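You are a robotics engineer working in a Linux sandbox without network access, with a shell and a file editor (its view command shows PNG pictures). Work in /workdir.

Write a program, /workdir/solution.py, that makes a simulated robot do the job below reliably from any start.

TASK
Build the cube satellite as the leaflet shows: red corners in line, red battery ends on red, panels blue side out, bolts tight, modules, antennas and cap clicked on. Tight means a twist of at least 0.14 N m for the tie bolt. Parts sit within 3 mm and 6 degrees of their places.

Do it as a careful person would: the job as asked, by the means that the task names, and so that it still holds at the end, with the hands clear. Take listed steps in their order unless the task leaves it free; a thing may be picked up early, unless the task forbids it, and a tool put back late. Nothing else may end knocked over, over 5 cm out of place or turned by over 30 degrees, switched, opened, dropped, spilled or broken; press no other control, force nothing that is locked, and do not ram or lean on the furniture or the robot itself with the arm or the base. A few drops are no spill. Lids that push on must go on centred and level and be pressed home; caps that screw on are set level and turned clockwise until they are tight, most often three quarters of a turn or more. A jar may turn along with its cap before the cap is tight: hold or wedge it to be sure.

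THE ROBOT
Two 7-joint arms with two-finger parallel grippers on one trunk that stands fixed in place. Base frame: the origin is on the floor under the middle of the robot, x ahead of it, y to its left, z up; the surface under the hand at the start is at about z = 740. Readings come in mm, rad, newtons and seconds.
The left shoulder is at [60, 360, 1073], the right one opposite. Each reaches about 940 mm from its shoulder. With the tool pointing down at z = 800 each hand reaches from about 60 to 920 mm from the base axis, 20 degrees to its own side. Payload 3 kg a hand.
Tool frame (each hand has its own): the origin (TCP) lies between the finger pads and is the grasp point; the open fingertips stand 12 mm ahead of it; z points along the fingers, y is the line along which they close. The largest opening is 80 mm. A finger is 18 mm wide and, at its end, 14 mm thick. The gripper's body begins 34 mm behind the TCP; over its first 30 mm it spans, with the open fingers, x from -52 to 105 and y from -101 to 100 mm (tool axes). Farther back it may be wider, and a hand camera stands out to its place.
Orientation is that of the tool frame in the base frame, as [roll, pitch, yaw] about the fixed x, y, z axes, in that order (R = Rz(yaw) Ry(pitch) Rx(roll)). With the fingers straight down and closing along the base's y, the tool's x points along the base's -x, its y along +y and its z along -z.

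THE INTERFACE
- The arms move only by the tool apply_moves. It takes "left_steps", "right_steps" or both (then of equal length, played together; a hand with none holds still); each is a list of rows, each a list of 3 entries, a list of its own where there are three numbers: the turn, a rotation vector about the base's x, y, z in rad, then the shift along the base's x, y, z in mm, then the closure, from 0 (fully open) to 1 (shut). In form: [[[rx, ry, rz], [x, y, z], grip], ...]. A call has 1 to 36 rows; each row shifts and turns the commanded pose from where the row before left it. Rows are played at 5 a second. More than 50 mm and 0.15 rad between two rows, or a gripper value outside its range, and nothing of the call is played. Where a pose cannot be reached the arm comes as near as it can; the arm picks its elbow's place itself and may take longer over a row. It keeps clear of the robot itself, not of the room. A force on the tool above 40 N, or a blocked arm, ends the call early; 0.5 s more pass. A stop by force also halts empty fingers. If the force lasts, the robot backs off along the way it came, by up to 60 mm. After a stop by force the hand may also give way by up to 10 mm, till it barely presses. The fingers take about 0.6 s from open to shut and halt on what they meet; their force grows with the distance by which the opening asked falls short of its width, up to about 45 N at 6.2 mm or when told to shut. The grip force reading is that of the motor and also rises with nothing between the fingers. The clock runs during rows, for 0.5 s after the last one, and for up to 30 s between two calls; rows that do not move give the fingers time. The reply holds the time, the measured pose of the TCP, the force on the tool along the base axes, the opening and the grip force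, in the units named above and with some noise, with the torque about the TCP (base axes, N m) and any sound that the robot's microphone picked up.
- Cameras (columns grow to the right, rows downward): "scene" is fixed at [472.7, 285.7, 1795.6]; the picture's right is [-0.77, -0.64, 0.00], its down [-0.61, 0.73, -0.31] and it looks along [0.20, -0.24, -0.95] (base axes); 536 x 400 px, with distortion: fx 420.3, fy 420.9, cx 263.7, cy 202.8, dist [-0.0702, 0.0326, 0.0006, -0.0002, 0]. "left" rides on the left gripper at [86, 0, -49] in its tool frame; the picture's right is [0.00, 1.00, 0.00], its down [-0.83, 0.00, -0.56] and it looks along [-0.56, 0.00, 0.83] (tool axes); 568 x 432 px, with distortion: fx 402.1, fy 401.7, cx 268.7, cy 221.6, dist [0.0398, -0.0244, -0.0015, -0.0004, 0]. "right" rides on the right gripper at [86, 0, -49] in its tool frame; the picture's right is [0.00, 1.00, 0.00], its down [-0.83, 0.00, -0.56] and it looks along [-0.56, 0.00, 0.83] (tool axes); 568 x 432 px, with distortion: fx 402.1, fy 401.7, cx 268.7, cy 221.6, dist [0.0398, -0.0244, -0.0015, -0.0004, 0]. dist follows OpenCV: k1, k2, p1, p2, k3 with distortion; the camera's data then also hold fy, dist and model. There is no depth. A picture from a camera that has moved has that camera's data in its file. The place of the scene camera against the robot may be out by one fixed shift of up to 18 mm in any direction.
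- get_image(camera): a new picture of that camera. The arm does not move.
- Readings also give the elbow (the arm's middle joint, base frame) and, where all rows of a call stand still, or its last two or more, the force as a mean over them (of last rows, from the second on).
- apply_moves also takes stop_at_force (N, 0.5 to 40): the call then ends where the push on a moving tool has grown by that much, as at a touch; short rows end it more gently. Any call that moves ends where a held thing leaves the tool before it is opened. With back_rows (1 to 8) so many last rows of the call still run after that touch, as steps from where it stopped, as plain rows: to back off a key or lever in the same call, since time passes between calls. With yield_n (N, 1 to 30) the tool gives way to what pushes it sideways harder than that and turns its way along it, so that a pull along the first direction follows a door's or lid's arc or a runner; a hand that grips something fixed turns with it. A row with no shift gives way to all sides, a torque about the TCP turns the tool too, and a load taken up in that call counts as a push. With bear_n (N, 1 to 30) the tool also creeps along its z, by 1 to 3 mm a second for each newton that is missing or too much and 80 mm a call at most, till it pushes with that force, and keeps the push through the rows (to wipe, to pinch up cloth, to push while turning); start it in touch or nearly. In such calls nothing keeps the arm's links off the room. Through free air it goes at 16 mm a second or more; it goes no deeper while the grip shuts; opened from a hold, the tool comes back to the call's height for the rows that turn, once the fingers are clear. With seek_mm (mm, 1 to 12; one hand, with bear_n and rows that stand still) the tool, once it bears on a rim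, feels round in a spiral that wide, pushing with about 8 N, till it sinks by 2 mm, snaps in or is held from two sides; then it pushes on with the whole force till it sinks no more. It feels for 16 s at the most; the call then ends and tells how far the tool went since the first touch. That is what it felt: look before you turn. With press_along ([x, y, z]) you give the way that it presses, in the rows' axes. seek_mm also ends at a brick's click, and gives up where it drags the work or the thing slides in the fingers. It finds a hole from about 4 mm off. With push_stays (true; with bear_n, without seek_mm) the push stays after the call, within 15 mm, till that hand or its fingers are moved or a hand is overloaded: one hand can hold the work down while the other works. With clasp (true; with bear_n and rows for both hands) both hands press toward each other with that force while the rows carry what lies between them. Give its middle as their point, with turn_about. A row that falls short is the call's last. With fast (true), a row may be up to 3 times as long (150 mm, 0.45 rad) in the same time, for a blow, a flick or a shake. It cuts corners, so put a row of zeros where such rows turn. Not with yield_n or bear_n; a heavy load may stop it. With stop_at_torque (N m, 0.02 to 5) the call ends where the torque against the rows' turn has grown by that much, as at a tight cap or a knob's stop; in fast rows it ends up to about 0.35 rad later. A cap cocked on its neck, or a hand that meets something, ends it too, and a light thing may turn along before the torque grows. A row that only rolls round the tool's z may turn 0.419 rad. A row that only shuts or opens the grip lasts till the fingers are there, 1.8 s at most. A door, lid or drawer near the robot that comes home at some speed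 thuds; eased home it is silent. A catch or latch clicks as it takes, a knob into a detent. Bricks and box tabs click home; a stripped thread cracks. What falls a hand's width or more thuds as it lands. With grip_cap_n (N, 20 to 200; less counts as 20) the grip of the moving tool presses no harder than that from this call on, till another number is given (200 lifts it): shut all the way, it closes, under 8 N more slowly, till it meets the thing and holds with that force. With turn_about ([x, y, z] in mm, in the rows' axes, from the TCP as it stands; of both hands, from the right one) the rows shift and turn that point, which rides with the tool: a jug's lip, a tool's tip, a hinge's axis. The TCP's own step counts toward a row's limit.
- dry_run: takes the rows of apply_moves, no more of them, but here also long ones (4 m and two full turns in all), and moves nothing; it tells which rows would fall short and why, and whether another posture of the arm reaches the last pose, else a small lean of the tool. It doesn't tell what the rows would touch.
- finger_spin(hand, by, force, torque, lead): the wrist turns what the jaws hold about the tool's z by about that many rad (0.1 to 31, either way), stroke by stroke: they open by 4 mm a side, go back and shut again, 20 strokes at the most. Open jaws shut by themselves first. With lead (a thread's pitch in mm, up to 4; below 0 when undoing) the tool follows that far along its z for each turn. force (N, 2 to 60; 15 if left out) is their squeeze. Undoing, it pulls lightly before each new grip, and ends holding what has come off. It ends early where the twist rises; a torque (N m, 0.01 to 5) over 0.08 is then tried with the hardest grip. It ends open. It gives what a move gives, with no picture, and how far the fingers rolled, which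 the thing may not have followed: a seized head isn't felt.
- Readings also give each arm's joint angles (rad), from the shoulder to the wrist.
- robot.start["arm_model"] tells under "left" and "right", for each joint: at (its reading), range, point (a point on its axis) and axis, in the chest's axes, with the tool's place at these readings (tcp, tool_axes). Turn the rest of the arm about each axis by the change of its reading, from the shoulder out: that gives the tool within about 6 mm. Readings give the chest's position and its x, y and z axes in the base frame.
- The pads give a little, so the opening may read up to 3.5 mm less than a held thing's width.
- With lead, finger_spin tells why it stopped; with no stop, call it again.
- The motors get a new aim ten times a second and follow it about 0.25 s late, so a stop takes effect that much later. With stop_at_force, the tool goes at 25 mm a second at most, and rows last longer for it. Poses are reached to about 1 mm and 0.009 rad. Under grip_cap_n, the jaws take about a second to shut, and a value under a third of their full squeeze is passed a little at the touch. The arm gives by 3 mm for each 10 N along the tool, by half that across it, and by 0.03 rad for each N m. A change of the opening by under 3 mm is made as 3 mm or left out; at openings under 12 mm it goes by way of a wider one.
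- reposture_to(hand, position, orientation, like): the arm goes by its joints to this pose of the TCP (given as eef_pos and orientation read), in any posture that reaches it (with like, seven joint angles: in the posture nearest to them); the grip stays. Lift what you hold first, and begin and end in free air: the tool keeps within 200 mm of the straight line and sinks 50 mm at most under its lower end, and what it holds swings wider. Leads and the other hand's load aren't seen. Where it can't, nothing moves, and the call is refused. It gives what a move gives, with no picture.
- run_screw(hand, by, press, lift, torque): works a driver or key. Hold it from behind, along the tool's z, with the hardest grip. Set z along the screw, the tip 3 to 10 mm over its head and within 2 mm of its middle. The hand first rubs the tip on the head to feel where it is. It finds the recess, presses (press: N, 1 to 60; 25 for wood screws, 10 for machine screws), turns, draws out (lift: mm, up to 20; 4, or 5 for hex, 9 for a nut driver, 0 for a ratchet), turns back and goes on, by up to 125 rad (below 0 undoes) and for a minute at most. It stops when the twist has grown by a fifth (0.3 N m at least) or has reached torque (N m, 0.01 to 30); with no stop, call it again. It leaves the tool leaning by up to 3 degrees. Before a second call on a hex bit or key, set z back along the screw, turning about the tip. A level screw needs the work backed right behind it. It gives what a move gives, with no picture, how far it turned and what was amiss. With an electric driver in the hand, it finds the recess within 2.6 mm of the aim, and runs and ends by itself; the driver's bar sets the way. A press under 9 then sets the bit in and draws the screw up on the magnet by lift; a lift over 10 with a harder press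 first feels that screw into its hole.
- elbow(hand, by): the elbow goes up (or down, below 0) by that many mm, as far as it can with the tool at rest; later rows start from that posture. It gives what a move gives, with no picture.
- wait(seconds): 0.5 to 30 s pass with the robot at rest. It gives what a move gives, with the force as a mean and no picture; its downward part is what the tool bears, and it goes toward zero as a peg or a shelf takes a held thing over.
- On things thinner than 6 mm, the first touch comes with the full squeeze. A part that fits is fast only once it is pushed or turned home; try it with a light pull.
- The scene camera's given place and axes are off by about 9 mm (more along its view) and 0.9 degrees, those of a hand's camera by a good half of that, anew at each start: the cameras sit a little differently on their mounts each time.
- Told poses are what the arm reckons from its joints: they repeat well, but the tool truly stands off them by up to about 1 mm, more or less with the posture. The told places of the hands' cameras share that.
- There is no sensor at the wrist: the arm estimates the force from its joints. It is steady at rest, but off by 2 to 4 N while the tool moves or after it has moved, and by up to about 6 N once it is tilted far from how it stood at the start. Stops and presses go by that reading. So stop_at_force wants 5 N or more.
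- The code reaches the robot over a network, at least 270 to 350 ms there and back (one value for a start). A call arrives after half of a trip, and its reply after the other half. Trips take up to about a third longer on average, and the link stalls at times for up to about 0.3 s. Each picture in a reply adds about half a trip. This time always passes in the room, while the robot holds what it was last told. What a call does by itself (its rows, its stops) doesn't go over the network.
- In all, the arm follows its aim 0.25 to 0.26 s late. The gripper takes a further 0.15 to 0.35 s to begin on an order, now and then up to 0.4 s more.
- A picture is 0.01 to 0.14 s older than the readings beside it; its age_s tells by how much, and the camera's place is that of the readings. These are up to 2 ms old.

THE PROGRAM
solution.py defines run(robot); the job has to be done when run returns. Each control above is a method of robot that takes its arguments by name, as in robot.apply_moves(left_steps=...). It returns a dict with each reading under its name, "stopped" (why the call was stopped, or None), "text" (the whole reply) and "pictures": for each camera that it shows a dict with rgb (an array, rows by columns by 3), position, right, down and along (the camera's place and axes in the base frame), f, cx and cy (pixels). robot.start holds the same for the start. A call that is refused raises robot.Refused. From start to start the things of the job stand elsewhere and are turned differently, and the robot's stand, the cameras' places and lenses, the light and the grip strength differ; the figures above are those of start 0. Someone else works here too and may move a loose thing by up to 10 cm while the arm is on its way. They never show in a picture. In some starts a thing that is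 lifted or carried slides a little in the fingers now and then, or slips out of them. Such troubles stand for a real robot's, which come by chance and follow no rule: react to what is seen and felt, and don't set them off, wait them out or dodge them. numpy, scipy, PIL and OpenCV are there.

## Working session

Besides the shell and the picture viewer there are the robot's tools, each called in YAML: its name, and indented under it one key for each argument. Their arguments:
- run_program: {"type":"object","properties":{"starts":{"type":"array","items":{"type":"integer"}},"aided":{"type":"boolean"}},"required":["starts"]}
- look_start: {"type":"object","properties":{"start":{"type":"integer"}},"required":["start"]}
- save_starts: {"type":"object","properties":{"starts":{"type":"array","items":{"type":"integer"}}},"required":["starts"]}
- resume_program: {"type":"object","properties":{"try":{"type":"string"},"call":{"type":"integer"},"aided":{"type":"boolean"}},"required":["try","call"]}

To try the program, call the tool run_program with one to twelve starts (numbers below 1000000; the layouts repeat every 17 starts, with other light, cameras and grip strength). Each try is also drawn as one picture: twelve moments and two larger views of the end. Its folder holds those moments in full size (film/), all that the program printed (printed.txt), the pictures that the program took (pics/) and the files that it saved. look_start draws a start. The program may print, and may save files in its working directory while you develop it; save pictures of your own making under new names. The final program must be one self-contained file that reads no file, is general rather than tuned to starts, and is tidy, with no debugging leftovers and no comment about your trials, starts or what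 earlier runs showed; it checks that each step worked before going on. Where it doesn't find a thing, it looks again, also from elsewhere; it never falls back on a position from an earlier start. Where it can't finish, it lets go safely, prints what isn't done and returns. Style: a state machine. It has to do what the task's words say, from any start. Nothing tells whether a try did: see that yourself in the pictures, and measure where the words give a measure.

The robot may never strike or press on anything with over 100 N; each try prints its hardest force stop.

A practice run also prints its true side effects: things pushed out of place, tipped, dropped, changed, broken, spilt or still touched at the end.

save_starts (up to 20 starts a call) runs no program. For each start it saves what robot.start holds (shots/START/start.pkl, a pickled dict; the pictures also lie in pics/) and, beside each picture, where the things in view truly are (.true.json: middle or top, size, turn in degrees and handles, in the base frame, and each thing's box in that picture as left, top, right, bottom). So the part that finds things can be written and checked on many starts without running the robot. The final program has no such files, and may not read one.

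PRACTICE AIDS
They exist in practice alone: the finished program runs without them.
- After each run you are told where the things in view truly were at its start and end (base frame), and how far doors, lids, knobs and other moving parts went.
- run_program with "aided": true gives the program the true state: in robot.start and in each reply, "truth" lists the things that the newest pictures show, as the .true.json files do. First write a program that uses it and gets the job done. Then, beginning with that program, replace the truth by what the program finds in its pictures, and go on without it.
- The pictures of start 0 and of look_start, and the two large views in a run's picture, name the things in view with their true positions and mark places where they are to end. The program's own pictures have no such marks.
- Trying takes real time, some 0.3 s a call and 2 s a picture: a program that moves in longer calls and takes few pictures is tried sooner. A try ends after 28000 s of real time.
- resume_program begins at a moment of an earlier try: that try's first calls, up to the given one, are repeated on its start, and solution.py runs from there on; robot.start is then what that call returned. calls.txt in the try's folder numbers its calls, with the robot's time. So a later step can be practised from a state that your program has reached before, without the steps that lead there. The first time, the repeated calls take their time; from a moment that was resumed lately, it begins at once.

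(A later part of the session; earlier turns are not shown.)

```bash
cd /workdir; cat src/h_job.py
```

```text
# ------------------------------------------------------- the state machine

MOST_TRIES = 8
TOUCH, NUDGE, PRESS = 6, 8, 27
TIGHT = 0.2
# Shifts along and across the camera's view that are tried while a part does not go in.
FEELERS = [(0, 0), (0, 0), (0.8, 0), (-0.8, 0), (0, 0.8), (0, -0.8), (1.6, 0), (-1.6, 0), (0, 1.6), (0, -1.6)]


class Job:
    """Each state is a method that returns the next state."""

    def __init__(self, robot):
        self.world = World()
        self.hands = Hands(robot, self.world)
        self.todo = list(self.world.places)
        self.part = self.move = self.held = self.mishap = None
        self.tries = self.presses = self.feeler = 0
        self.barred = set()

    @property
    def arm(self):
        return self.hands.arm

    @property
    def loose_bolts(self):
        return [part for part in self.world.parts if part.name == 'bolt' and part.place and not part.fast]

    def run(self):
        state = self.find_jig
        while state:
            state = self.step(state)

    def step(self, state):
        try:
            return state()
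        except Mishap as mishap:
            self.mishap = mishap
            self.tries += 1
            return self.recover if self.tries < MOST_TRIES else self.give_up

    # Finding the things

    def jig_in(self, picture):
        jig = self.world.jig
        fits = search([picture], jig.shape, [at(z=22)], [], UNCALIBRATED, TABLE + np.array([-9, 0, 9]))
        return fits[0].pose if fits and is_sure(fits[0], jig.shape) else None

    def find_jig(self):
        for picture in itertools.chain(map(Arm.look, self.hands.arms), self.hands.sweep()):
            where = self.jig_in(picture)
            if where is not None:
                self.world.jig.seen_at(at(*where[:2, 3], TABLE + 22, yaw_of(where)))
                return self.calibrate
        raise Mishap('the jig is not in sight')

    def calibrate(self):
        """Finds how each camera sits on its hand, from views of the jig."""
        jig = self.world.jig
        for arm in self.hands.arms:
            pictures, seen_at = [], []
            for distance, side, lean in ((240, 80, 10), (300, 40, -12), (230, 0, 20), (300, -40, -12), (240, -80, 10)):
                picture = self.hands.view(arm, jig.pose[:3, 3], distance, side + 7 * self.tries, lean)
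                where = self.jig_in(picture) if picture else None
                if where is not None:
                    pictures.append(picture)
                    seen_at.append(inv(picture.camera) @ refine([picture], jig.shape, where, [], LOOSE).pose)
            if len(pictures) < 1:
                raise Mishap('the jig shows in too few views')
            mount, where = calibrate(pictures, jig.shape, arm.mount, jig.pose, seen_at)
            if judge(pictures, jig.shape, where, []).edges < 0.55:
                raise Mishap('the views of the jig do not agree')
            arm.mount = mount
            jig.seen_at(where)
        self.world.calibrated = True
        return self.survey

    def whole_in(self, picture, shape, rest):
        """The pose of a shape that stands on the table in full view, or None."""
        for fit in search([picture], shape, [rest], self.world.scene()):
            inside = picture.sample(picture.valid, picture.project(placed(fit.pose, shape.skin))[0]).mean()
            if is_sure(fit, shape) and inside > 0.9 and self.world.is_vacant(shape, fit.pose):
                return fit.pose
        return None

    def survey(self):
        world = self.world
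        held_kinds = [holder.holds for holder in world.holders]
        missing = [thing for thing in world.holders + world.parts if thing.pose is None and thing.kind not in held_kinds]
        for picture in self.hands.sweep():
            for thing in list(missing):
                if thing in world.holders:
                    where = self.whole_in(picture, thing.full, thing.rest)
                    if where is not None:
                        thing.seen_at(where @ inv(thing.rest))
                        self.fill(thing, picture)
                else:
                    where = self.whole_in(picture, thing.shape, thing.kind.rests[0])
                    if where is not None:
                        thing.seen_at(where)
            missing = [thing for thing in missing if thing.pose is None]
            if not missing:
                break
        if any(holder.pose is None for holder in world.holders):
            raise Mishap('not in sight: ' + ', '.join(thing.name for thing in missing))
        world.surveyed, self.tries = True, 0
        return self.choose

    def fill(self, holder, picture):
        """Finds which way round each part stands in its holder."""
        parts = [part for part in self.world.parts if part.kind is holder.holds]
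        for part, slot in zip(parts, holder.slots):
            part.seen_at(slot[0].pose)
        for part, slot in zip(parts, holder.slots):
            fits = [refine([picture], part.shape, place.pose, self.world.scene(part), LEANING) for place in slot]
            if merit(fits[1]) > merit(fits[0]) + 0.25:
                part.seen_at(slot[1].pose)

    def likely_spots(self, part):
        """Yields where a lost part was last, then wherever something like it shows."""
        if part.last_seen is not None:
            yield part.last_seen
        for picture in self.hands.sweep():
            fits = search([picture], part.shape, part.kind.rests, self.world.scene(), LOOSE)
            for fit in fits[:2]:
                if merit(fit) > 0.85 * part.shape.sure and self.world.is_vacant(part.shape, fit.pose):
                    yield placed(fit.pose, part.shape.centre)

    def locate(self):
        """Looks for the part on the table, and then on top of the other things."""
        part, shape = self.part, self.part.shape
        part.pose = None
        scene = self.world.scene()
        for spot in self.likely_spots(part):
            pictures = list(self.hands.views_of(spot, 240))
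            for freedom, levels in ((STANDING, (TABLE,)), (LOOSE, TABLE + np.arange(4, 125, 11))):
                for fit in search(pictures, shape, part.kind.rests, scene, freedom, levels)[:4]:
                    freer = track(pictures, shape, fit.pose, scene, LOOSE)
                    fit = freer if merit(freer) > merit(fit) + 0.08 else fit
                    if is_sure(fit, shape) and self.world.is_vacant(shape, fit.pose):
                        part.seen_at(fit.pose)
                        return self.choose
        self.tries += 3
        raise Mishap(f'the {part.name} is not in sight')

    def follow_host(self, host, picture, scene):
        """Corrects the pose of a host by this picture, and with it all that is built."""
        fit = track([picture], host.shape, host.pose, scene, FIXED)
        if confirms(fit, host.shape, host.pose):
            change = fit.pose @ inv(host.pose)
            built = [self.world.jig] + [part for part in self.world.parts if part.place]
            for thing in built if host in built else [host]:
                thing.seen_at(change @ thing.pose)

    # Taking a part to its place

    def choose(self):
        """Decides what to do next for the first open step of the leaflet."""
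        if self.loose_bolts and self.todo[0].kind.name != 'bolt':
            return self.tighten
        if not self.todo:
            return self.finish
        kind = self.todo[0].kind
        parts = [part for part in self.world.parts if part.kind is kind and not part.place]
        for self.part in parts:
            if self.part.pose is None:
                return self.locate
            for place in self.todo:
                height = place.height_of(self.part) if place.kind is kind else None
                if height is not None:
                    self.move = NO_MOVE._replace(place=place)
                    if self.is_home(height):
                        return self.accept
                    if self.presses < 3:
                        return self.press
        plans = [(Planner(self.world, self.hands.arms, part).plan(self.todo[0], self.barred), part) for part in parts]
        self.move, self.part = min(plans, key=lambda plan: plan[0].cost)
        if self.move is NO_MOVE:
            self.part.pose = None
            raise Mishap(f'no grip takes the {kind.name} to its place')
        return self.approach

    def is_home(self, height):
        place = self.move.place
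        if place.kind.clicks:
            return height < 2.5 and self.part.fast or height < 1.2 and self.presses >= 2
        return height < (4 if place.mouth > 50 else 1.8)

    def approach(self):
        """Looks at the part from just above it."""
        part, move = self.part, self.move
        put = move.place.above(move.place.release) @ move.spin @ inv(part.pose) @ move.hand
        if not move.arm.reaches(move.hand, put):
            self.bar_grip()
        self.hands.travel(move.arm, shifted(move.hand, UP * HOVER), move.grip.opening)
        leans = any(holder.holds is part.kind for holder in self.world.holders)
        fit = track([move.arm.look()], part.shape, part.pose, self.world.scene(part), LEANING if leans else STANDING)
        if not confirms(fit, part.shape, part.pose):
            part.pose = None
            raise Mishap(f'the {part.name} is not where it was')
        hand = fit.pose @ inv(part.pose) @ move.hand
        miss, angle = apart(hand, move.hand)
        part.seen_at(fit.pose)
        if miss > 8 or angle > 8:
            raise Mishap(f'the {part.name} has moved')
        self.move = move._replace(hand=hand)
        return self.pick

    def bar_grip(self):
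        self.barred.add((self.move.arm.side, self.move.grip.hand.tobytes()))

    def pick(self):
        arm, part, hand, grip = self.arm, self.part, self.move.hand, self.move.grip
        arm.move(shifted(hand, UP * (HOVER - 8)), step=10)
        arm.move(hand, step=5, force=TOUCH + 1)
        if arm.pose[2, 3] > hand[2, 3] + 3:
            self.bar_grip()
            raise Mishap(f'the fingers met something above the {part.name}')
        arm.jaws(0)
        if abs(arm.gap + 1 - grip.width) > 3.5:
            part.pose = None
            raise Mishap(f'the fingers missed the {part.name}')
        self.held, part.pose, part.fast = inv(arm.pose) @ part.pose, None, False
        self.presses = self.feeler = 0
        arm.rise(self.world.ground().hand_lift(arm.aim, 0, 0, 0).clip(0) + 8, step=8)
        return self.carry

    def hand_at(self, height):
        """The hand's pose that has the held part that high above its seat."""
        return self.move.place.above(height) @ self.move.spin @ inv(self.held)

    def carry(self):
        self.hands.travel(self.arm, self.hand_at(self.move.place.mouth + 9), 0, (self.part.shape, self.held))
        if self.arm.gap < self.move.grip.width - 6:
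            raise Slip(f'the {self.part.name} is no longer between the fingers')
        return self.align

    def align(self):
        """Measures the part in the fingers and its host in one picture."""
        arm, shape, place = self.arm, self.part.shape, self.move.place
        picture, scene = arm.look(), self.world.scene()
        expected = picture.hand @ self.held
        fit = track([picture], shape, expected, scene, IN_HAND, picture.hand)
        if not confirms(fit, shape, expected):
            fit = max([fit] + [track([picture], shape, shifted(expected, UP * slide), scene, LOOSE, picture.hand)
                               for slide in (0, -6, -12)], key=merit)
        if confirms(fit, shape, expected):
            self.held = inv(picture.hand) @ fit.pose
        if place.host:
            self.follow_host(place.host, picture, self.world.scene(place.host) + [(shape, picture.hand @ self.held)])
        miss, angle = apart(self.hand_at(place.mouth + 9), arm.pose)
        if miss < 5 and angle < 3:
            return self.lower
        planner = Planner(self.world, self.hands.arms, self.part)
        move = planner.with_part_held(arm, self.held, self.move.grip.width, [place])
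        if move is NO_MOVE:
            return self.set_aside
        self.move = self.move._replace(spin=move.spin)
        return self.carry

    def lower(self):
        """Brings the part down into its place, and tells by the height whether it went in."""
        arm, place = self.arm, self.move.place
        across = unit(np.cross(UP, arm.pose[:3, 3] - placed(arm.pose, arm.mount[:3, 3])))
        along, aside = FEELERS[self.feeler]
        shift = along * np.cross(across, UP) + aside * across
        inside, end = max(place.mouth - 6, place.release), place.release or -2.5
        arm.heard_click()
        arm.settle(shifted(self.hand_at(place.mouth + 3), shift), self.held[:3, 3])
        touched = arm.move(shifted(self.hand_at(max(place.mouth - 7, end)), shift), step=1.5, force=TOUCH)
        if place.mouth and arm.pose[2, 3] - self.hand_at(0)[2, 3] > (place.mouth + inside) / 2:
            arm.move(shifted(arm.aim, UP * (self.hand_at(place.mouth + 9)[2, 3] - arm.aim[2, 3])), step=5)
            self.feeler += 1
            return self.align if self.feeler < len(FEELERS) else self.set_aside
        if not touched and end < place.mouth - 7:
            arm.move(shifted(self.hand_at(end), shift), step=2 if end < 0 else 4, force=TOUCH + 1)
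        if place in self.todo and place.kind.clicks and not place.release:
            arm.move(shifted(self.hand_at(-10), shift), step=1.5, force=PRESS)
        return self.release

    def release(self):
        arm, grip, ground = self.arm, self.move.grip, self.world.ground()
        openings = [gap for gap in (grip.opening, grip.width + 6, grip.width + 3.5)
                    if ground.lift(fingers(round(gap, 1)), arm.pose, 0.3) < 0]
        arm.jaws(openings[0] if openings else grip.width + 1.5)
        self.part.last_seen = placed(arm.pose @ self.held, self.part.shape.centre)
        self.held = None
        arm.move(shifted(arm.aim, UP * 15), step=5)
        arm.rise(HOVER - 15)
        self.part.fast = arm.heard_click()
        return self.check

    def check(self):
        """Looks where the part has come to rest, from more sides if need be."""
        part, place, scene = self.part, self.move.place, self.world.scene(self.part)
        seat = place.pose @ self.move.spin if part.pose is None else min(
            place.pose @ part.kind.spins, key=lambda where: apart(where, part.pose)[1])
        pictures = []
        for picture in itertools.chain([self.arm.look()], self.hands.views_of(placed(seat, part.shape.centre), 190)):
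            pictures.append(picture)
            rough = max((refine(pictures, part.shape, shifted(seat, UP * height), scene, FIXED, reaches=(4, 2))
                         for height in np.arange(0, place.mouth + 3, 2.5)), key=merit)
            fit = track(pictures, part.shape, rough.pose, scene, SETTLED)
            fit = fit if merit(fit) > merit(rough) + 0.05 else rough
            if confirms(fit, part.shape, seat):
                part.seen_at(fit.pose)
                self.tries += 0.5
                return self.choose if self.tries < MOST_TRIES else self.give_up
        return self.locate

    def press(self):
        """Pushes a part that has entered its place home with the shut fingers."""
        part, place = self.part, self.move.place
        highest = part.shape.skin[:, 2].max() if abs(part.pose[2, 2]) > 0.7 else part.shape.skin[:, 0].max()
        top = pose(part.pose[:3, 3] + highest * (part.pose[:3, 2] if abs(part.pose[2, 2]) > 0.7 else UP))
        arm, hand = Planner(self.world, self.hands.arms, part).working_pose(top @ PUSHES, 0)
        self.hands.travel(arm, shifted(hand, UP * 20), 0)
        arm.move(shifted(hand, UP * 5), step=6)
        arm.heard_click()
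        force = PRESS + 5 * self.presses if part.kind.clicks else NUDGE
        self.presses += 1
        arm.move(shifted(hand, -UP * (place.height_of(part) + 0.45 * force)), step=2, force=force)
        arm.move(shifted(hand, UP * HOVER), step=15)
        part.fast |= arm.heard_click()
        arm.jaws(50)
        return self.check

    def accept(self):
        part, place = self.part, self.move.place
        if not part.kind.is_round:
            part.seen_at(at(*part.pose[:2, 3], place.pose[2, 3], yaw_of(part.pose)))
        part.place, part.fast = place, False
        self.todo.remove(place)
        self.tries = self.presses = 0
        self.barred.clear()
        return self.choose

    def tighten(self):
        """Turns a bolt until its twist rises, and looks whether its head is down."""
        bolt = self.part = self.loose_bolts[0]
        top = bolt.place.host
        arm, hand = Planner(self.world, self.hands.arms, bolt).working_pose(pose(bolt.pose[:3, 3]) @ TURNING, 30)
        self.hands.travel(arm, shifted(hand, UP * HOVER), 30)
        picture = arm.look()
        self.follow_host(top, picture, self.world.scene(top))
        hand = shifted(hand, np.append(bolt.place.pose[:2, 3] - hand[:2, 3] - 9 * hand[:2, 2], 0))
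        arm.move(shifted(hand, UP * 18), step=15)
        arm.move(hand, step=4, force=TOUCH + 1)
        if arm.pose[2, 3] > hand[2, 3] + 3:
            raise Mishap('the fingers met something above the bolt')
        tight = any(arm.spin(25, TIGHT) for _ in range(2))
        arm.jaws(32)
        arm.rise(HOVER)
        picture, scene = arm.look(), self.world.scene(bolt)
        fit = max((refine([picture], bolt.shape, shifted(bolt.place.pose, UP * height), scene, FIXED)
                   for height in (-5, -2.5, 0)), key=merit)
        bolt.seen_at(fit.pose)
        if not tight or fit.pose[2, 3] > bolt.place.pose[2, 3] - 2.5:
            raise Mishap('a bolt is not tight')
        bolt.fast, self.tries = True, 0
        return self.choose

    # When something goes wrong, and the end

    def set_aside(self):
        """Puts the held part back into its holder or on the table, to take it anew."""
        planner = Planner(self.world, self.hands.arms, self.part)
        stops = planner.holder_stops() or [stop for rest in self.part.kind.rests for stop in planner.table_stops(rest)]
        stops = [stop for stop in stops if stop is not self.move.place]
        move = planner.with_part_held(self.arm, self.held, self.move.grip.width, stops)
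        self.tries += 1
        if move is NO_MOVE or self.tries > MOST_TRIES + 2:
            return self.give_up
        self.move, self.feeler = self.move._replace(place=move.place, spin=move.spin), 0
        return self.carry

    def recover(self):
        """Gets the hand clear after a mishap and takes the job up again."""
        arm = self.arm
        if not self.world.surveyed:
            arm.rise(20)
            if self.world.jig.pose is None:
                return self.find_jig
            return self.survey if self.world.calibrated else self.calibrate
        if self.held is not None and not isinstance(self.mishap, Slip):
            arm.rise(15, step=5)
            return self.carry if self.tries < MOST_TRIES - 3 else self.set_aside
        if self.held is not None:
            self.part.last_seen = np.append(placed(arm.pose @ self.held, self.part.shape.centre)[:2], TABLE + 20)
            self.held = None
        elif arm.opening == 0 and self.move.grip:
            arm.jaws(self.move.grip.opening)
        arm.rise(max(self.world.ground().hand_lift(arm.aim, arm.opening, 10, 10), 25), step=10)
        return self.choose

    def give_up(self):
        """Lets go low over the table and says what is left."""
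        arm = self.arm
        try:
            if self.held is not None and not isinstance(self.mishap, Slip):
                spot = self.world.free_spots()[0]
                hand = shifted(arm.aim, np.append(spot, TABLE + 125) - placed(arm.aim @ self.held, self.part.shape.centre))
                self.hands.travel(arm, hand, 0, (self.part.shape, self.held))
                arm.move(shifted(hand, -UP * 130), step=5, force=TOUCH)
                arm.jaws(min(self.move.grip.width + 20, OPEN))
            arm.rise(HOVER, step=10)
        except Mishap as mishap:
            print(f'While letting go: {mishap}')
        print(f'Stopped: {self.mishap}')
        return self.finish

    def finish(self):
        for arm in self.hands.arms:
            try:
                self.hands.park(arm)
            except Mishap as mishap:
                print(f'The {arm.side} arm did not get back: {mishap}')
        left = [place.kind.name for place in self.todo] + ['tightening a bolt'] * len(self.loose_bolts)
        print('Not done: ' + ', '.join(left) if left else 'The satellite is built.')


def run(robot):
    Job(robot).run()
```

```bash
cd /workdir; cat dev/hooks.py dev/mock.py dev/r.py dev/build.py dev/c1.py dev/sub.py; ls runs
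```

```text
# ---- development hooks
import pickle, time, traceback, sys
np.set_printoptions(precision=2, suppress=True, linewidth=220)
OUT = open(DEV.get('out', 'out.txt'), 'w'); T00 = time.time(); NOW = dict(t=0, call=0, truth=[], job=None); FITS = []; LOOKS = []
def P(*a): print(*a, file=OUT, flush=True)
def ps(T): return 'None' if T is None else '(%.1f %.1f %.1f y%.1f t%.1f)' % (*T[:3, 3], yaw_of(T), tilt_of(T))
def hs(T): return '(%.1f %.1f %.1f y%.0f l%.0f)' % (*T[:3, 3], np.degrees(np.arctan2(-T[1, 0] - T[0, 1], T[1, 1] - T[0, 0])), (180 - tilt_of(T)) * -np.sign(T[2, 0] * -1 or 1))
def name_of(shape):
    w = NOW['job'].world
    for t in w.things:
        if t.shape is shape: return t.name
        if getattr(t, 'full', None) is shape: return t.name + '+'
class Spy:
    def __init__(s, robot): s.robot, s.start, s.Refused = robot, robot.start, robot.Refused
    def __getattr__(s, name):
        def f(**kw):
            NOW['call'] += 1
            r = getattr(s.robot, name)(**kw)
            NOW['t'] = r.get('time', NOW['t']) or NOW['t']
            t = r.get('truth')
            if t: NOW['truth'] = t.get('things', []) if isinstance(t, dict) else t
            extra = [l[:150] for l in r['text'].split('\n') if not l.startswith(('left_', 'right_', 'time', 'chest')) and 'joints allow' not in l and l.strip()]
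            if name in ('apply_moves', 'finger_spin'):
                h = kw.get('hand') or ('left' if 'left_steps' in kw else 'right')
                T = pose(r[h + '_eef_pos'], Rotation.from_euler('xyz', r[h + '_orientation']).as_matrix())
                P('      #%d %s n%d%s %s gap %.1f gf %.0f F %s' % (NOW['call'], h[0], len(kw.get(h + '_steps', [])), ' f%g' % kw['stop_at_force'] if 'stop_at_force' in kw else '', hs(T), r[h + '_finger_gap'], r[h + '_gripper_force'], np.round(r[h + '_contact_force']).astype(int).tolist()), *extra)
            elif name == 'dry_run' and 'every row' not in r['text']: P('      #%d dry' % NOW['call'], r['text'][:200])
            return r
        return f
_look = Arm.look
def look(s):
    p = _look(s); p.info = dict(call=NOW['call'], side=s.side, hand=p.hand, gain=s.gain, gap=s.gap)
    LOOKS.append(dict(p.info, camera=p.camera)); P('      #%d look %s off %s' % (NOW['call'], s.side[0], (p.hand[:3, 3] - s.pose[:3, 3]).round(1))); return p
Arm.look = look
DEPTH = [0]
def logged(name):
    inner = globals()[name]
    def f(pictures, shape, where, scene, *a, **kw):
        DEPTH[0] += 1; t = time.process_time()
        try: r = inner(pictures, shape, where, scene, *a, **kw)
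        finally: DEPTH[0] -= 1
        if not DEPTH[0] and pictures:
            fits = r if name == 'search' else [r]
            if name != 'refine' or DEV.get('refine'):
                for g in fits[:2]: P('    [%d] %s %s %s e%.2f c%.2f n%d%s %.1fs' % (len(FITS), name, name_of(shape), ps(g.pose), g.edges, g.colour, g.count, '' if name == 'search' else ' d%s' % (g.pose[:3, 3] - where[:3, 3]).round(1), time.process_time() - t))
            FITS.append(dict(f=name, pics=[dict(p.info, camera=p.camera) for p in pictures], shape=name_of(shape), where=where, scene=[(name_of(s), T) for s, T in scene], a=a, kw=kw, fits=[tuple(g) for g in fits[:3]]))
        return r
    globals()[name] = f
for _n in ('track', 'search', 'refine'): logged(_n)
_step = Job.step
def step(s, state):
    P('%s t%.0f cpu%.0f rt%.0f tries %g' % (state.__name__.upper(), NOW['t'], time.process_time(), time.time() - T00, s.tries), s.part.name if s.part else '')
    before = s.mishap; nxt = _step(s, state); n = state.__name__
    if s.mishap is not before: P('  !! MISHAP', type(s.mishap).__name__, s.mishap); NOW.setdefault('mishaps', []).append('%s:%s' % (s.part.name if s.part else '', str(s.mishap)[:45]))
    if n == 'calibrate':
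        for a in s.hands.arms: P('  mount', a.side, a.mount[:3, 3] - MOUNT[:3, 3], 1000 * turn_of(MOUNT[:3, :3].T @ a.mount[:3, :3]), 'jig', ps(s.world.jig.pose))
    if n == 'survey':
        for t in s.world.things: P('  ', t.name, ps(t.pose))
        if DEV.get('only'):
            s.todo = [p for i, p in enumerate(s.world.places) if i in DEV['only']]
            if DEV.get('rehost'): DEV['rehost'](s)
    if nxt == s.approach: m = s.move; P('  plan', s.part.name, ps(s.part.pose), m.arm.side, 'cost %.1f' % m.cost, 'w', m.grip.width, 'pick', hs(m.hand), 'put', hs(m.place.above(m.place.release) @ m.spin @ inv(s.part.pose) @ m.hand), 'to', ps(m.place.pose), 'FINAL' if m.place in s.todo else 'RELAY')
    if n in ('pick', 'align') and s.held is not None: P('  held', ps(s.arm.pose @ s.held), 'in hand', (s.held @ np.append(s.part.shape.centre, 1))[:3], 'feeler', s.feeler)
    if n == 'lower' and s.held is not None:
        P('  lowered', 'BLOCKED' if nxt != s.release else 'in', 'h %.1f' % (s.arm.pose[2, 3] - s.hand_at(0)[2, 3]))
        if nxt != s.release: NOW['blocked'] = NOW.get('blocked', []) + [s.part.name.split()[0]]
    if n in ('check', 'locate', 'tighten') and s.part.pose is not None:
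        pl = s.part.place or (s.move.place if s.move else None)
        P('  rests', ps(s.part.pose), *(('vs seat', *[np.round(v, 1) for v in s.part.kind.apart(s.part.pose, pl.pose)]) if pl else ()), 'fast', s.part.fast)
    if n in ('approach', 'align', 'check', 'locate') and s.part.last_seen is not None:
        c = s.part.last_seen if s.held is None else placed(s.arm.pose @ s.held, s.part.shape.centre)
        l = [t for t in NOW['truth'] if s.part.name.split()[0] in t['name']]
        if l: t = min(l, key=lambda t: norm(t['centre'] - c)); P('  truth', t['centre'], t['yaw'], t['tilt'], 'mine', c.round(1))
    if n in ('choose', 'finish') and DEV.get('save', True): pickle.dump(FITS, open('fits.pkl', 'wb'))
    if DEV.get('after'): nxt = DEV['after'](s, n, nxt)
    return nxt
Job.step = step
def run(robot):
    job = NOW['job'] = Job(Spy(robot))
    try: job.run()
    except Exception: P(traceback.format_exc()); print('CRASH', traceback.format_exc()[-300:])
    if DEV.get('save', True): pickle.dump(FITS, open('fits.pkl', 'wb'))
    if DEV.get('save', True): pickle.dump(dict(looks=LOOKS, things=[(t.name, t.pose) for t in job.world.things]), open('looks.pkl', 'wb'))
    print('t%.0f rt%.0f' % (NOW['t'], time.time() - T00), 'blocked', ','.join(NOW.get('blocked', [])), '| mishaps', NOW.get('mishaps'))
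"""mock.py layout [slip] [seed] [only]: kinematic stand-in for the robot"""
import os; os.environ['OMP_NUM_THREADS']=os.environ['OPENBLAS_NUM_THREADS']='1'
exec(open('/workdir/dev/t.py').read()); cv2.setNumThreads(1)
RGB=dict(grey=(150,150,155),red=(190,40,45),dark=(40,40,45),yellow=(205,165,25),green=(35,120,70),blue=(35,80,180),orange=(220,95,30),purple=(105,55,160),teal=(30,140,145),brass=(170,140,70),gold=(170,150,90),slot=(80,80,85))
def render(scene,cam,f=402.,size=(568,432),c=(268.7,221.6)):
    u,v=np.meshgrid(np.arange(size[0],dtype='f4'),np.arange(size[1],dtype='f4'))
    rays=np.dstack([(u-c[0])/f,(v-c[1])/f,np.ones_like(u)])@np.float32(cam[:3,:3].T); eye=cam[:3,3]
    depth=(TABLE-eye[2])/np.minimum(rays[...,2],-1e-3); img=np.empty(u.shape+(3,),'f4'); img[:]=(150,143,133)
    light=unit(np.array([.35,.5,.8])); cs=np.array(list(itertools.product((-1,1),repeat=3)))
    for body,T in scene:
        e=placed(inv(T),eye); L=np.float32(light@T[:3,:3])
        for s in body.solids:
            q=(placed(T,s.middle+cs*s.half)-eye)@cam[:3,:3]
            if q[:,2].max()<5: continue
            p=q[:,:2]/np.maximum(q[:,2:],5)*f+c; lo=np.clip(p.min(0),0,size).astype(int); hi=np.clip(p.max(0)+2,0,size).astype(int)
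            if (hi<=lo).any(): continue
            sl=np.s_[lo[1]:hi[1],lo[0]:hi[0]]; d=rays[sl]@np.float32(T[:3,:3])+1e-7; o=np.float32(e-s.middle); h=np.float32(s.half)
            m=-o/d; w=h/abs(d); n3=m-w; near=n3.max(2); far=(m+w).min(2); k=n3.argmax(2); sh=-np.sign(np.take_along_axis(d,k[...,None],2)[...,0])*L[k]
            if s.is_round:
                a=d[...,0]**2+d[...,1]**2; b=o[0]*d[...,0]+o[1]*d[...,1]; r=np.sqrt(np.maximum(b*b-a*(o[0]**2+o[1]**2-h[0]**2),0)); t=(-b-r)/a
                side=t>n3[...,2]; near=np.maximum(n3[...,2],t); far=np.minimum((m+w)[...,2],(-b+r)/a)
                sh=np.where(side,((o[0]+t*d[...,0])*L[0]+(o[1]+t*d[...,1])*L[1])/h[0],-np.sign(d[...,2])*L[2])
            hit=(near<far)&(near>0)&(near<depth[sl]+.004); depth[sl][hit]=near[hit]; img[sl][hit]=(.85+.35*sh[hit,None])*RGB[str(s.colour)]
    return np.uint8(np.clip(cv2.GaussianBlur(img,(0,0),.6)+np.random.normal(0,1.5,img.shape),0,255))
class Mock:
    class Refused(Exception): pass
    def __init__(s,layout,slip,seed):
        s.rng=rng=np.random.default_rng(seed); s.slip=slip; s.w=w=World(); w.surveyed=True; s.t=0; s.notes=[]
        st=pickle.load(open(f'/workdir/shots/{layout}/start.pkl','rb')); d=json.load(open(f'/workdir/shots/{layout}/pics/000_scene.true.json')); d=d if isinstance(d,list) else d['things']
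        w.jig.pose=at(770,100,762)
        for h,p in zip(w.holders,((630,-70),(730,-115),(730,-265),(844,-170))):
            h.pose=at(*p,740)
            for part,slot in zip([q for q in w.parts if q.kind is h.holds],h.slots): part.pose=slot[0].pose@(at(pitch=rng.uniform(-3,3)) if part.name=='panel' else at(pitch=rng.uniform(-1,1),roll=rng.uniform(-1,1)) if part.name!='cell' else at())
        for p in w.parts:
            if p.pose is None and p.name!='cap': t=[t for t in d if t['name'].startswith(p.name[:3])][0]; p.pose=at(*t['centre'][:2],740,t['yaw']+90)
        cap=[p for p in w.parts if p.name=='cap'][0]; cap.pose=at(*[(725,-366),(656,-253),(670,-266),(641,-314),(611,-331),(597,-253),(618,-268),(634,-310),(650,-272),(635,-349),(588,-210),(705,-329),(571,-251),(665,-321),(622,-170),(694,-336),(732,-358)][layout],740)
        s.T={};s.gap={};s.held={};s.mount={};s.sh={}
        for h in ('left','right'):
            s.T[h]=pose(st[h+'_eef_pos'],Rotation.from_euler('xyz',st[h+'_orientation']).as_matrix()); s.gap[h]=80.; s.held[h]=None
            s.mount[h]=MOUNT@pose(rng.normal(0,1,3)*(2.5,2.5,5),turn(rng.normal(0,.006,3)))
        s.start=dict(s.reply(),arm_model=st['arm_model'],pictures={h:s.pic(h) for h in s.T}); s.start['chest position']=st['chest position']
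        s.arms={h:Arm(s,h) for h in s.T}; s.fuse=None; s.meddle=[p for p in w.parts if p.name in('yellow deck','blue deck','orange module','cap','top plate') and rng.random()<slip]
        s.places=w.places+[p for h in w.holders for sl in h.slots for p in sl]; s.g=None
        for p in w.parts: p.turns=0
    def reply(s,stopped=None,text=''):
        r=dict(stopped=stopped,text=(stopped or '')+'\n'+text,time=round(s.t,1))
        for h in s.T: r.update({h+'_eef_pos':s.T[h][:3,3].round(1).tolist(),h+'_orientation':Rotation.from_matrix(s.T[h][:3,:3]).as_euler('xyz').round(3).tolist(),h+'_finger_gap':s.gap[h],h+'_gripper_force':0,h+'_contact_force':[0,0,0]})
        return r
    def pic(s,h):
        scene=s.w.scene()+[(Body([q._replace(colour='dark') for q in fingers(round(s.gap[h])).solids]),s.T[h])]+[(v[0].shape,s.T[k]@v[1]) for k,v in s.held.items() if v]
        c=s.T[h]@MOUNT; return dict(rgb=render(scene,s.T[h]@s.mount[h]),position=c[:3,3],right=c[:3,0],down=c[:3,1],along=c[:3,2],f=402.,cx=268.7,cy=221.6)
    def get_image(s,camera):
        s.t+=.5; p=s.pic(camera); np.savez_compressed(f"{DIR}/{NOW['call']:03d}_{camera}",**p) if os.environ.get('PICS') else 0
        return dict(text='',pictures={camera:p},truth=[dict(name=p.name,centre=placed(p.pose,p.shape.centre).round(1),yaw=round(yaw_of(p.pose),1),tilt=round(float(tilt_of(p.pose)),1)) for p in s.w.parts if p.pose is not None]+[dict(name=v[0].name,centre=placed(s.T[k]@v[1],v[0].shape.centre).round(1),yaw=0,tilt=0) for k,v in s.held.items() if v])
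    def dry_run(s,**kw): return dict(text='every row is in reach')
    def note(s,m): s.notes.append(m); P('   @@',m)
    def slot_of(s,part,T):
        for pl in s.places:
            if pl.kind is part.kind and pl.host.pose is not None and (pl.host.kind is None or pl.host.place):
                d=T[:3,3]-pl.pose[:3,3]; tol={'cell':2.6,'bolt':1.3,'panel':1.4}.get(part.name,.8)+(1.5 if pl not in s.w.places else 0)
                if norm(d[:2])<tol+(2 if d[2]<pl.mouth-3 else 0) and part.kind.apart(T,pl.pose)[1]<5 and d[2]<pl.mouth+8: return pl
    def ground(s):
        if s.g is None: s.g=s.w.ground()
        return s.g
    def drop(s,h,tumble):
        part,G=s.held[h]; T=s.T[h]@G; s.held[h]=None; pl=s.slot_of(part,T); g=s.ground()
        if pl:
            part.pose=shifted(min(pl.pose@part.kind.spins,key=lambda q:apart(q,T)[1]),UP*(2 if part.kind.clicks and not part.fast and pl in s.w.places else 0)+np.r_[s.rng.normal(0,.15,2),0]); part.place=pl if pl in s.w.places else None
        else:
            rests=part.kind.rests; rests=[r for r in rests if abs(r[2,2])<.5] if part.name in('bolt','antenna') else [part.kind.lying(at(pitch=90))] if part.name=='panel' else rests
            c=placed(T,part.shape.centre)
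            if tumble and len(rests)>1: R=at(yaw=s.rng.uniform(0,360))@rests[s.rng.integers(len(rests))]; c[:2]+=s.rng.normal(0,10,2)
            else: R=min((at(yaw=y)@r@sp for r in rests for sp in part.kind.spins for y in range(0,360,3)),key=lambda q:apart(q,T)[1])
            R=shifted(R,c-placed(R,part.shape.centre)); part.pose=shifted(R,UP*g.lift(part.shape,R,0))
            if tumble and part.shape.lowest(part.pose)>TABLE+1 and s.rng.random()<.7: s.shove(part,40); part.pose=part.kind.lying(part.pose,TABLE)
            s.note('%s lies at %s'%(part.name,ps(part.pose)))
        s.g=None
    def shove(s,part,r):
        g=s.w.ground(part)
        for k in range(500):
            T=part.kind.lying(shifted(part.pose,turn(UP*s.rng.uniform(0,7))@X*(r+k/4)),TABLE)
            if g.lift(part.shape,T,12)<12.1 and 570<T[0,3]<900: part.pose=T; s.g=None; return
    def jaws(s,h,want):
        if s.held[h]:
            if want>s.gap[h]+1: s.drop(h,False); s.gap[h]=want
            return
        if want<s.gap[h]-1:
            for p in s.w.parts:
                if p.pose is None or norm(p.pose[:3,3]-s.T[h][:3,3])>130: continue
                q=placed(inv(s.T[h])@p.pose,p.shape.skin); q=q[(abs(q[:,0])<8.75)&(q[:,2]<12)&(q[:,2]>-5)&(abs(q[:,1])<s.gap[h]/2)]
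                if len(q) and np.ptp(q[:,1])>want:
                    G=shifted(inv(s.T[h])@p.pose,-Y*(q[:,1].max()+q[:,1].min())/2); s.gap[h]=float(np.ptp(q[:,1])-.5); s.held[h]=(p,G); p.pose=p.place=None; p.fast=False; s.g=None
                    s.fuse=int(s.rng.integers(4,25)) if s.rng.random()<s.slip and p.name not in('panel','bolt','antenna') else None; return
        s.gap[h]=want
    def apply_moves(s,left_steps=None,right_steps=None,stop_at_force=None):
        h='left' if left_steps else 'right'; rows=left_steps or right_steps; s.t+=.85; text=''; hit=False
        assert 1<=len(rows)<=36
        for r,d,g in rows:
            assert norm(d)<=50 and norm(r)<=.15 and 0<=g<=1,(r,d,g)
            s.t+=max(.2,norm(d)/25 if stop_at_force else 0); s.jaws(h,80*(1-g)); T=pose(s.T[h][:3,3]+d,turn(r)@s.T[h][:3,:3])
            if s.arms[h].slack(T)<0: s.note('short of reach %.0f'%s.arms[h].slack(T))
            for p in list(s.meddle):
                if p.pose is not None and norm(p.pose[:3,3]-T[:3,3])<120: s.meddle.remove(p); s.shove(p,s.rng.uniform(60,100)); s.note('moved '+p.name)
            need=s.ground().hand_lift(T,s.gap[h],0,0)
            if s.held[h]:
                p,G=s.held[h]; pl=s.slot_of(p,T@G); firm=(stop_at_force or 0)>15
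                own=pl.pose[2,3]+(2 if p.kind.clicks and not(firm or p.fast) and pl in s.w.places else 0)-(T@G)[2,3] if pl else s.ground().lift(p.shape,T@G,0)
                if pl and firm and own>-.5 and p.kind.clicks and not p.fast: p.fast=True; text+='heard: snap\n'
                need=max(need,own)
            elif (stop_at_force or 0)>15 and need>0:
                for p in s.w.parts:
                    if p.place and p.kind.clicks and not p.fast and norm(p.pose[:2,3]-T[:2,3])<16: p.fast=True; p.pose=shifted(p.pose,-2*UP); s.g=None; text+='heard: snap\n'; need-=2
            if need>.3 and d[2]<0 and stop_at_force: s.T[h]=shifted(T,UP*need); return s.reply('the force on the tool changed',text)
            if need>.6 and not hit and not(d[2]>0 and norm(d[:2])<.3) and norm(d)>.5: hit=True; s.note('COLLISION %.1f at %s'%(need,hs(T)))
            s.T[h]=T
            if s.held[h] and s.fuse is not None:
                s.fuse-=1
                if s.fuse<0: s.note('slip'); s.drop(h,True); s.gap[h]=0; return s.reply('the held thing left the tool',text)
        return s.reply(None,text)
    def finger_spin(s,hand,by,force,torque,lead):
        s.t+=30
        for p in s.w.parts:
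            if p.name=='bolt' and p.place and norm(placed(p.pose,(0,0,105))-placed(s.T[hand],(0,0,8)))<4:
                d=min(by,31-p.turns); p.turns+=d; p.pose=shifted(p.pose,-UP*d/6.28); s.T[hand]=shifted(s.T[hand],-UP*d/6.28); s.g=None; s.gap[hand]=27.; p.fast=p.turns>=31
                return s.reply(None,'the twist at the wrist rose to the torque asked for' if p.fast else '')
        s.note('spin on nothing'); return s.reply()
if __name__=='__main__':
    a=sys.argv[1:]+[None]*4; layout,slip,seed=int(a[0]),float(a[1] or 0),int(a[2] or a[0])
    DIR=f'/workdir/tmp/mock/{layout}_{seed}'; os.makedirs(DIR,exist_ok=True); os.chdir(DIR)
    DEV=eval(a[3] or '{}'); exec(open('/workdir/dev/hooks.py').read())
    m=Mock(layout,slip,seed); run(m)
    print(layout,seed,'undone',[p.name for p in m.w.parts if not p.place or (p.kind.clicks or p.name=='bolt') and not p.fast],m.notes)
exec(open('/workdir/dev/t.py').read())
@functools.lru_cache(None)
def files_of(run):
    calls=[int(l.split()[0][1:]) for l in open(f'/workdir/runs/{run}/out.txt') if ' look ' in l and l.strip().startswith('#')]
    return dict(zip(calls,[f[:-4] for f in sorted(glob.glob(f'/workdir/runs/{run}/pics/*.png'),key=lambda f:int(os.path.basename(f).split('_')[0])) if '/000_' not in f]))
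def raw_of(run,call,side=None):
    f=files_of(run)[call]
    raw=json.load(open(f+'.json')); raw['rgb']=cv2.imread(f+'.png')[:,:,::-1]; return raw
def pic_of(run,info):
    return Picture(raw_of(run,info['call']),info['hand'],inv(info['hand'])@info['camera'],info['gain'],info['gap'])
def fits_of(run): return pickle.load(open(f'/workdir/runs/{run}/fits.pkl','rb'))
W=World()
def shape_of(name):
    for t in W.things:
        if t.name==name: return t.shape
        if t.name+'+'==name: return t.full
"""build.py [final | 'DEV dict source' | @file]"""
import glob,sys
src=''.join(open(f).read() for f in sorted(glob.glob('/workdir/src/[a-y]_*.py')))
arg=sys.argv[1] if len(sys.argv)>1 else '{}'
if arg!='final': src+='\n\n'+(open(arg[1:]).read() if arg[0]=='@' else 'DEV = '+arg)+'\n'+open('/workdir/dev/hooks.py').read()
compile(src,'solution.py','exec'); open('/workdir/solution.py','w').write(src); print(len(src.splitlines()),'lines')
import os; os.environ['OMP_NUM_THREADS']=os.environ['OPENBLAS_NUM_THREADS']='1'
exec(open('/workdir/dev/r.py').read())
import copy
ims=[]
for run in ['024_start3','024_start5','024_start6','024_start7','024_start9']:
    d=pickle.load(open(f'runs/{run}/looks.pkl','rb')); R=pickle.load(open(f'tmp/mount_{run}.pkl','rb'))
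    for side,sl in (('left',slice(1,6)),('right',slice(0,3))):
        ps=[pic_of(run,l) for l in [l for l in d['looks'] if l['side']==side][sl]]; jig=at(770,100,762); S=[]; es=[]
        for p in ps:
            p.mount_on(MOUNT); fits=search([p],W.jig.shape,[at(z=22)],[],UNCALIBRATED,TABLE+np.array([-9,0,9]))
            if fits and is_sure(fits[0],W.jig.shape): f=refine([p],W.jig.shape,fits[0].pose,[],LOOSE); S.append((W.jig.shape,inv(p.camera)@f.pose,p.hand)); es.append(f.edges)
        M0,J=calibrate(S,jig)
        q=copy.copy(ps[0]); q.rgb=np.median([p.rgb for p in ps],axis=0) if len(sys.argv)>1 else np.max([p.rgb for p in ps],axis=0); q.maps={}; q.__dict__.pop('hsv',None); q.hand=np.eye(4); q.mount_on(M0); q.fingers=Body([box(1,1,(-900,-800))])
        f=track([q],W.pads,np.eye(4),[],(4,4,4,.01,.01,.01))
        M,J=calibrate(S+[(W.pads,inv(M0)@f.pose,None)],jig); B=R[side]
        def err(M): return '%s %s near %s'%((M-B)[:3,3],(1000*turn_of(B[:3,:3].T@M[:3,:3])).round(1),(placed(M@inv(B),(0,0,30))-(0,0,30)))
        print(run,side,len(S),'pads e%.2f c%.2f n%d'%f[1:],'| jig only',err(M0),'| with pads',err(M),J[:3,3],'%.2f'%yaw_of(J))
        ims.append(over(q,[(W.pads,f.pose)],z=1.4,pad=10))
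show(ims,2)
def sub(f,a,b):
    f='/workdir/'+f if not f.startswith('/') else f
    s=open(f).read(); assert s.count(a)==1,(f,a,s.count(a)); open(f,'w').write(s.replace(a,b))
002_start1
003_start0
004_start0
005_start0
006_start0
007_start0
008_start0
009_start0
010_start0
011_start0
012_start0
012_start1
012_start2
012_start3
012_start4
012_start5
013_start0
013_start1
013_start2
013_start3
013_start4
013_start5
013_start6
013_start7
014_start0
014_start1
014_start2
014_start4
015_start0
015_start1
015_start2
015_start4
016_start3
017_start3
018_start3
019_start3
020_start3
021_start3
022_start3
023_start3
023_start5
023_start6
024_start3
024_start5
024_start6
024_start7
024_start9
```

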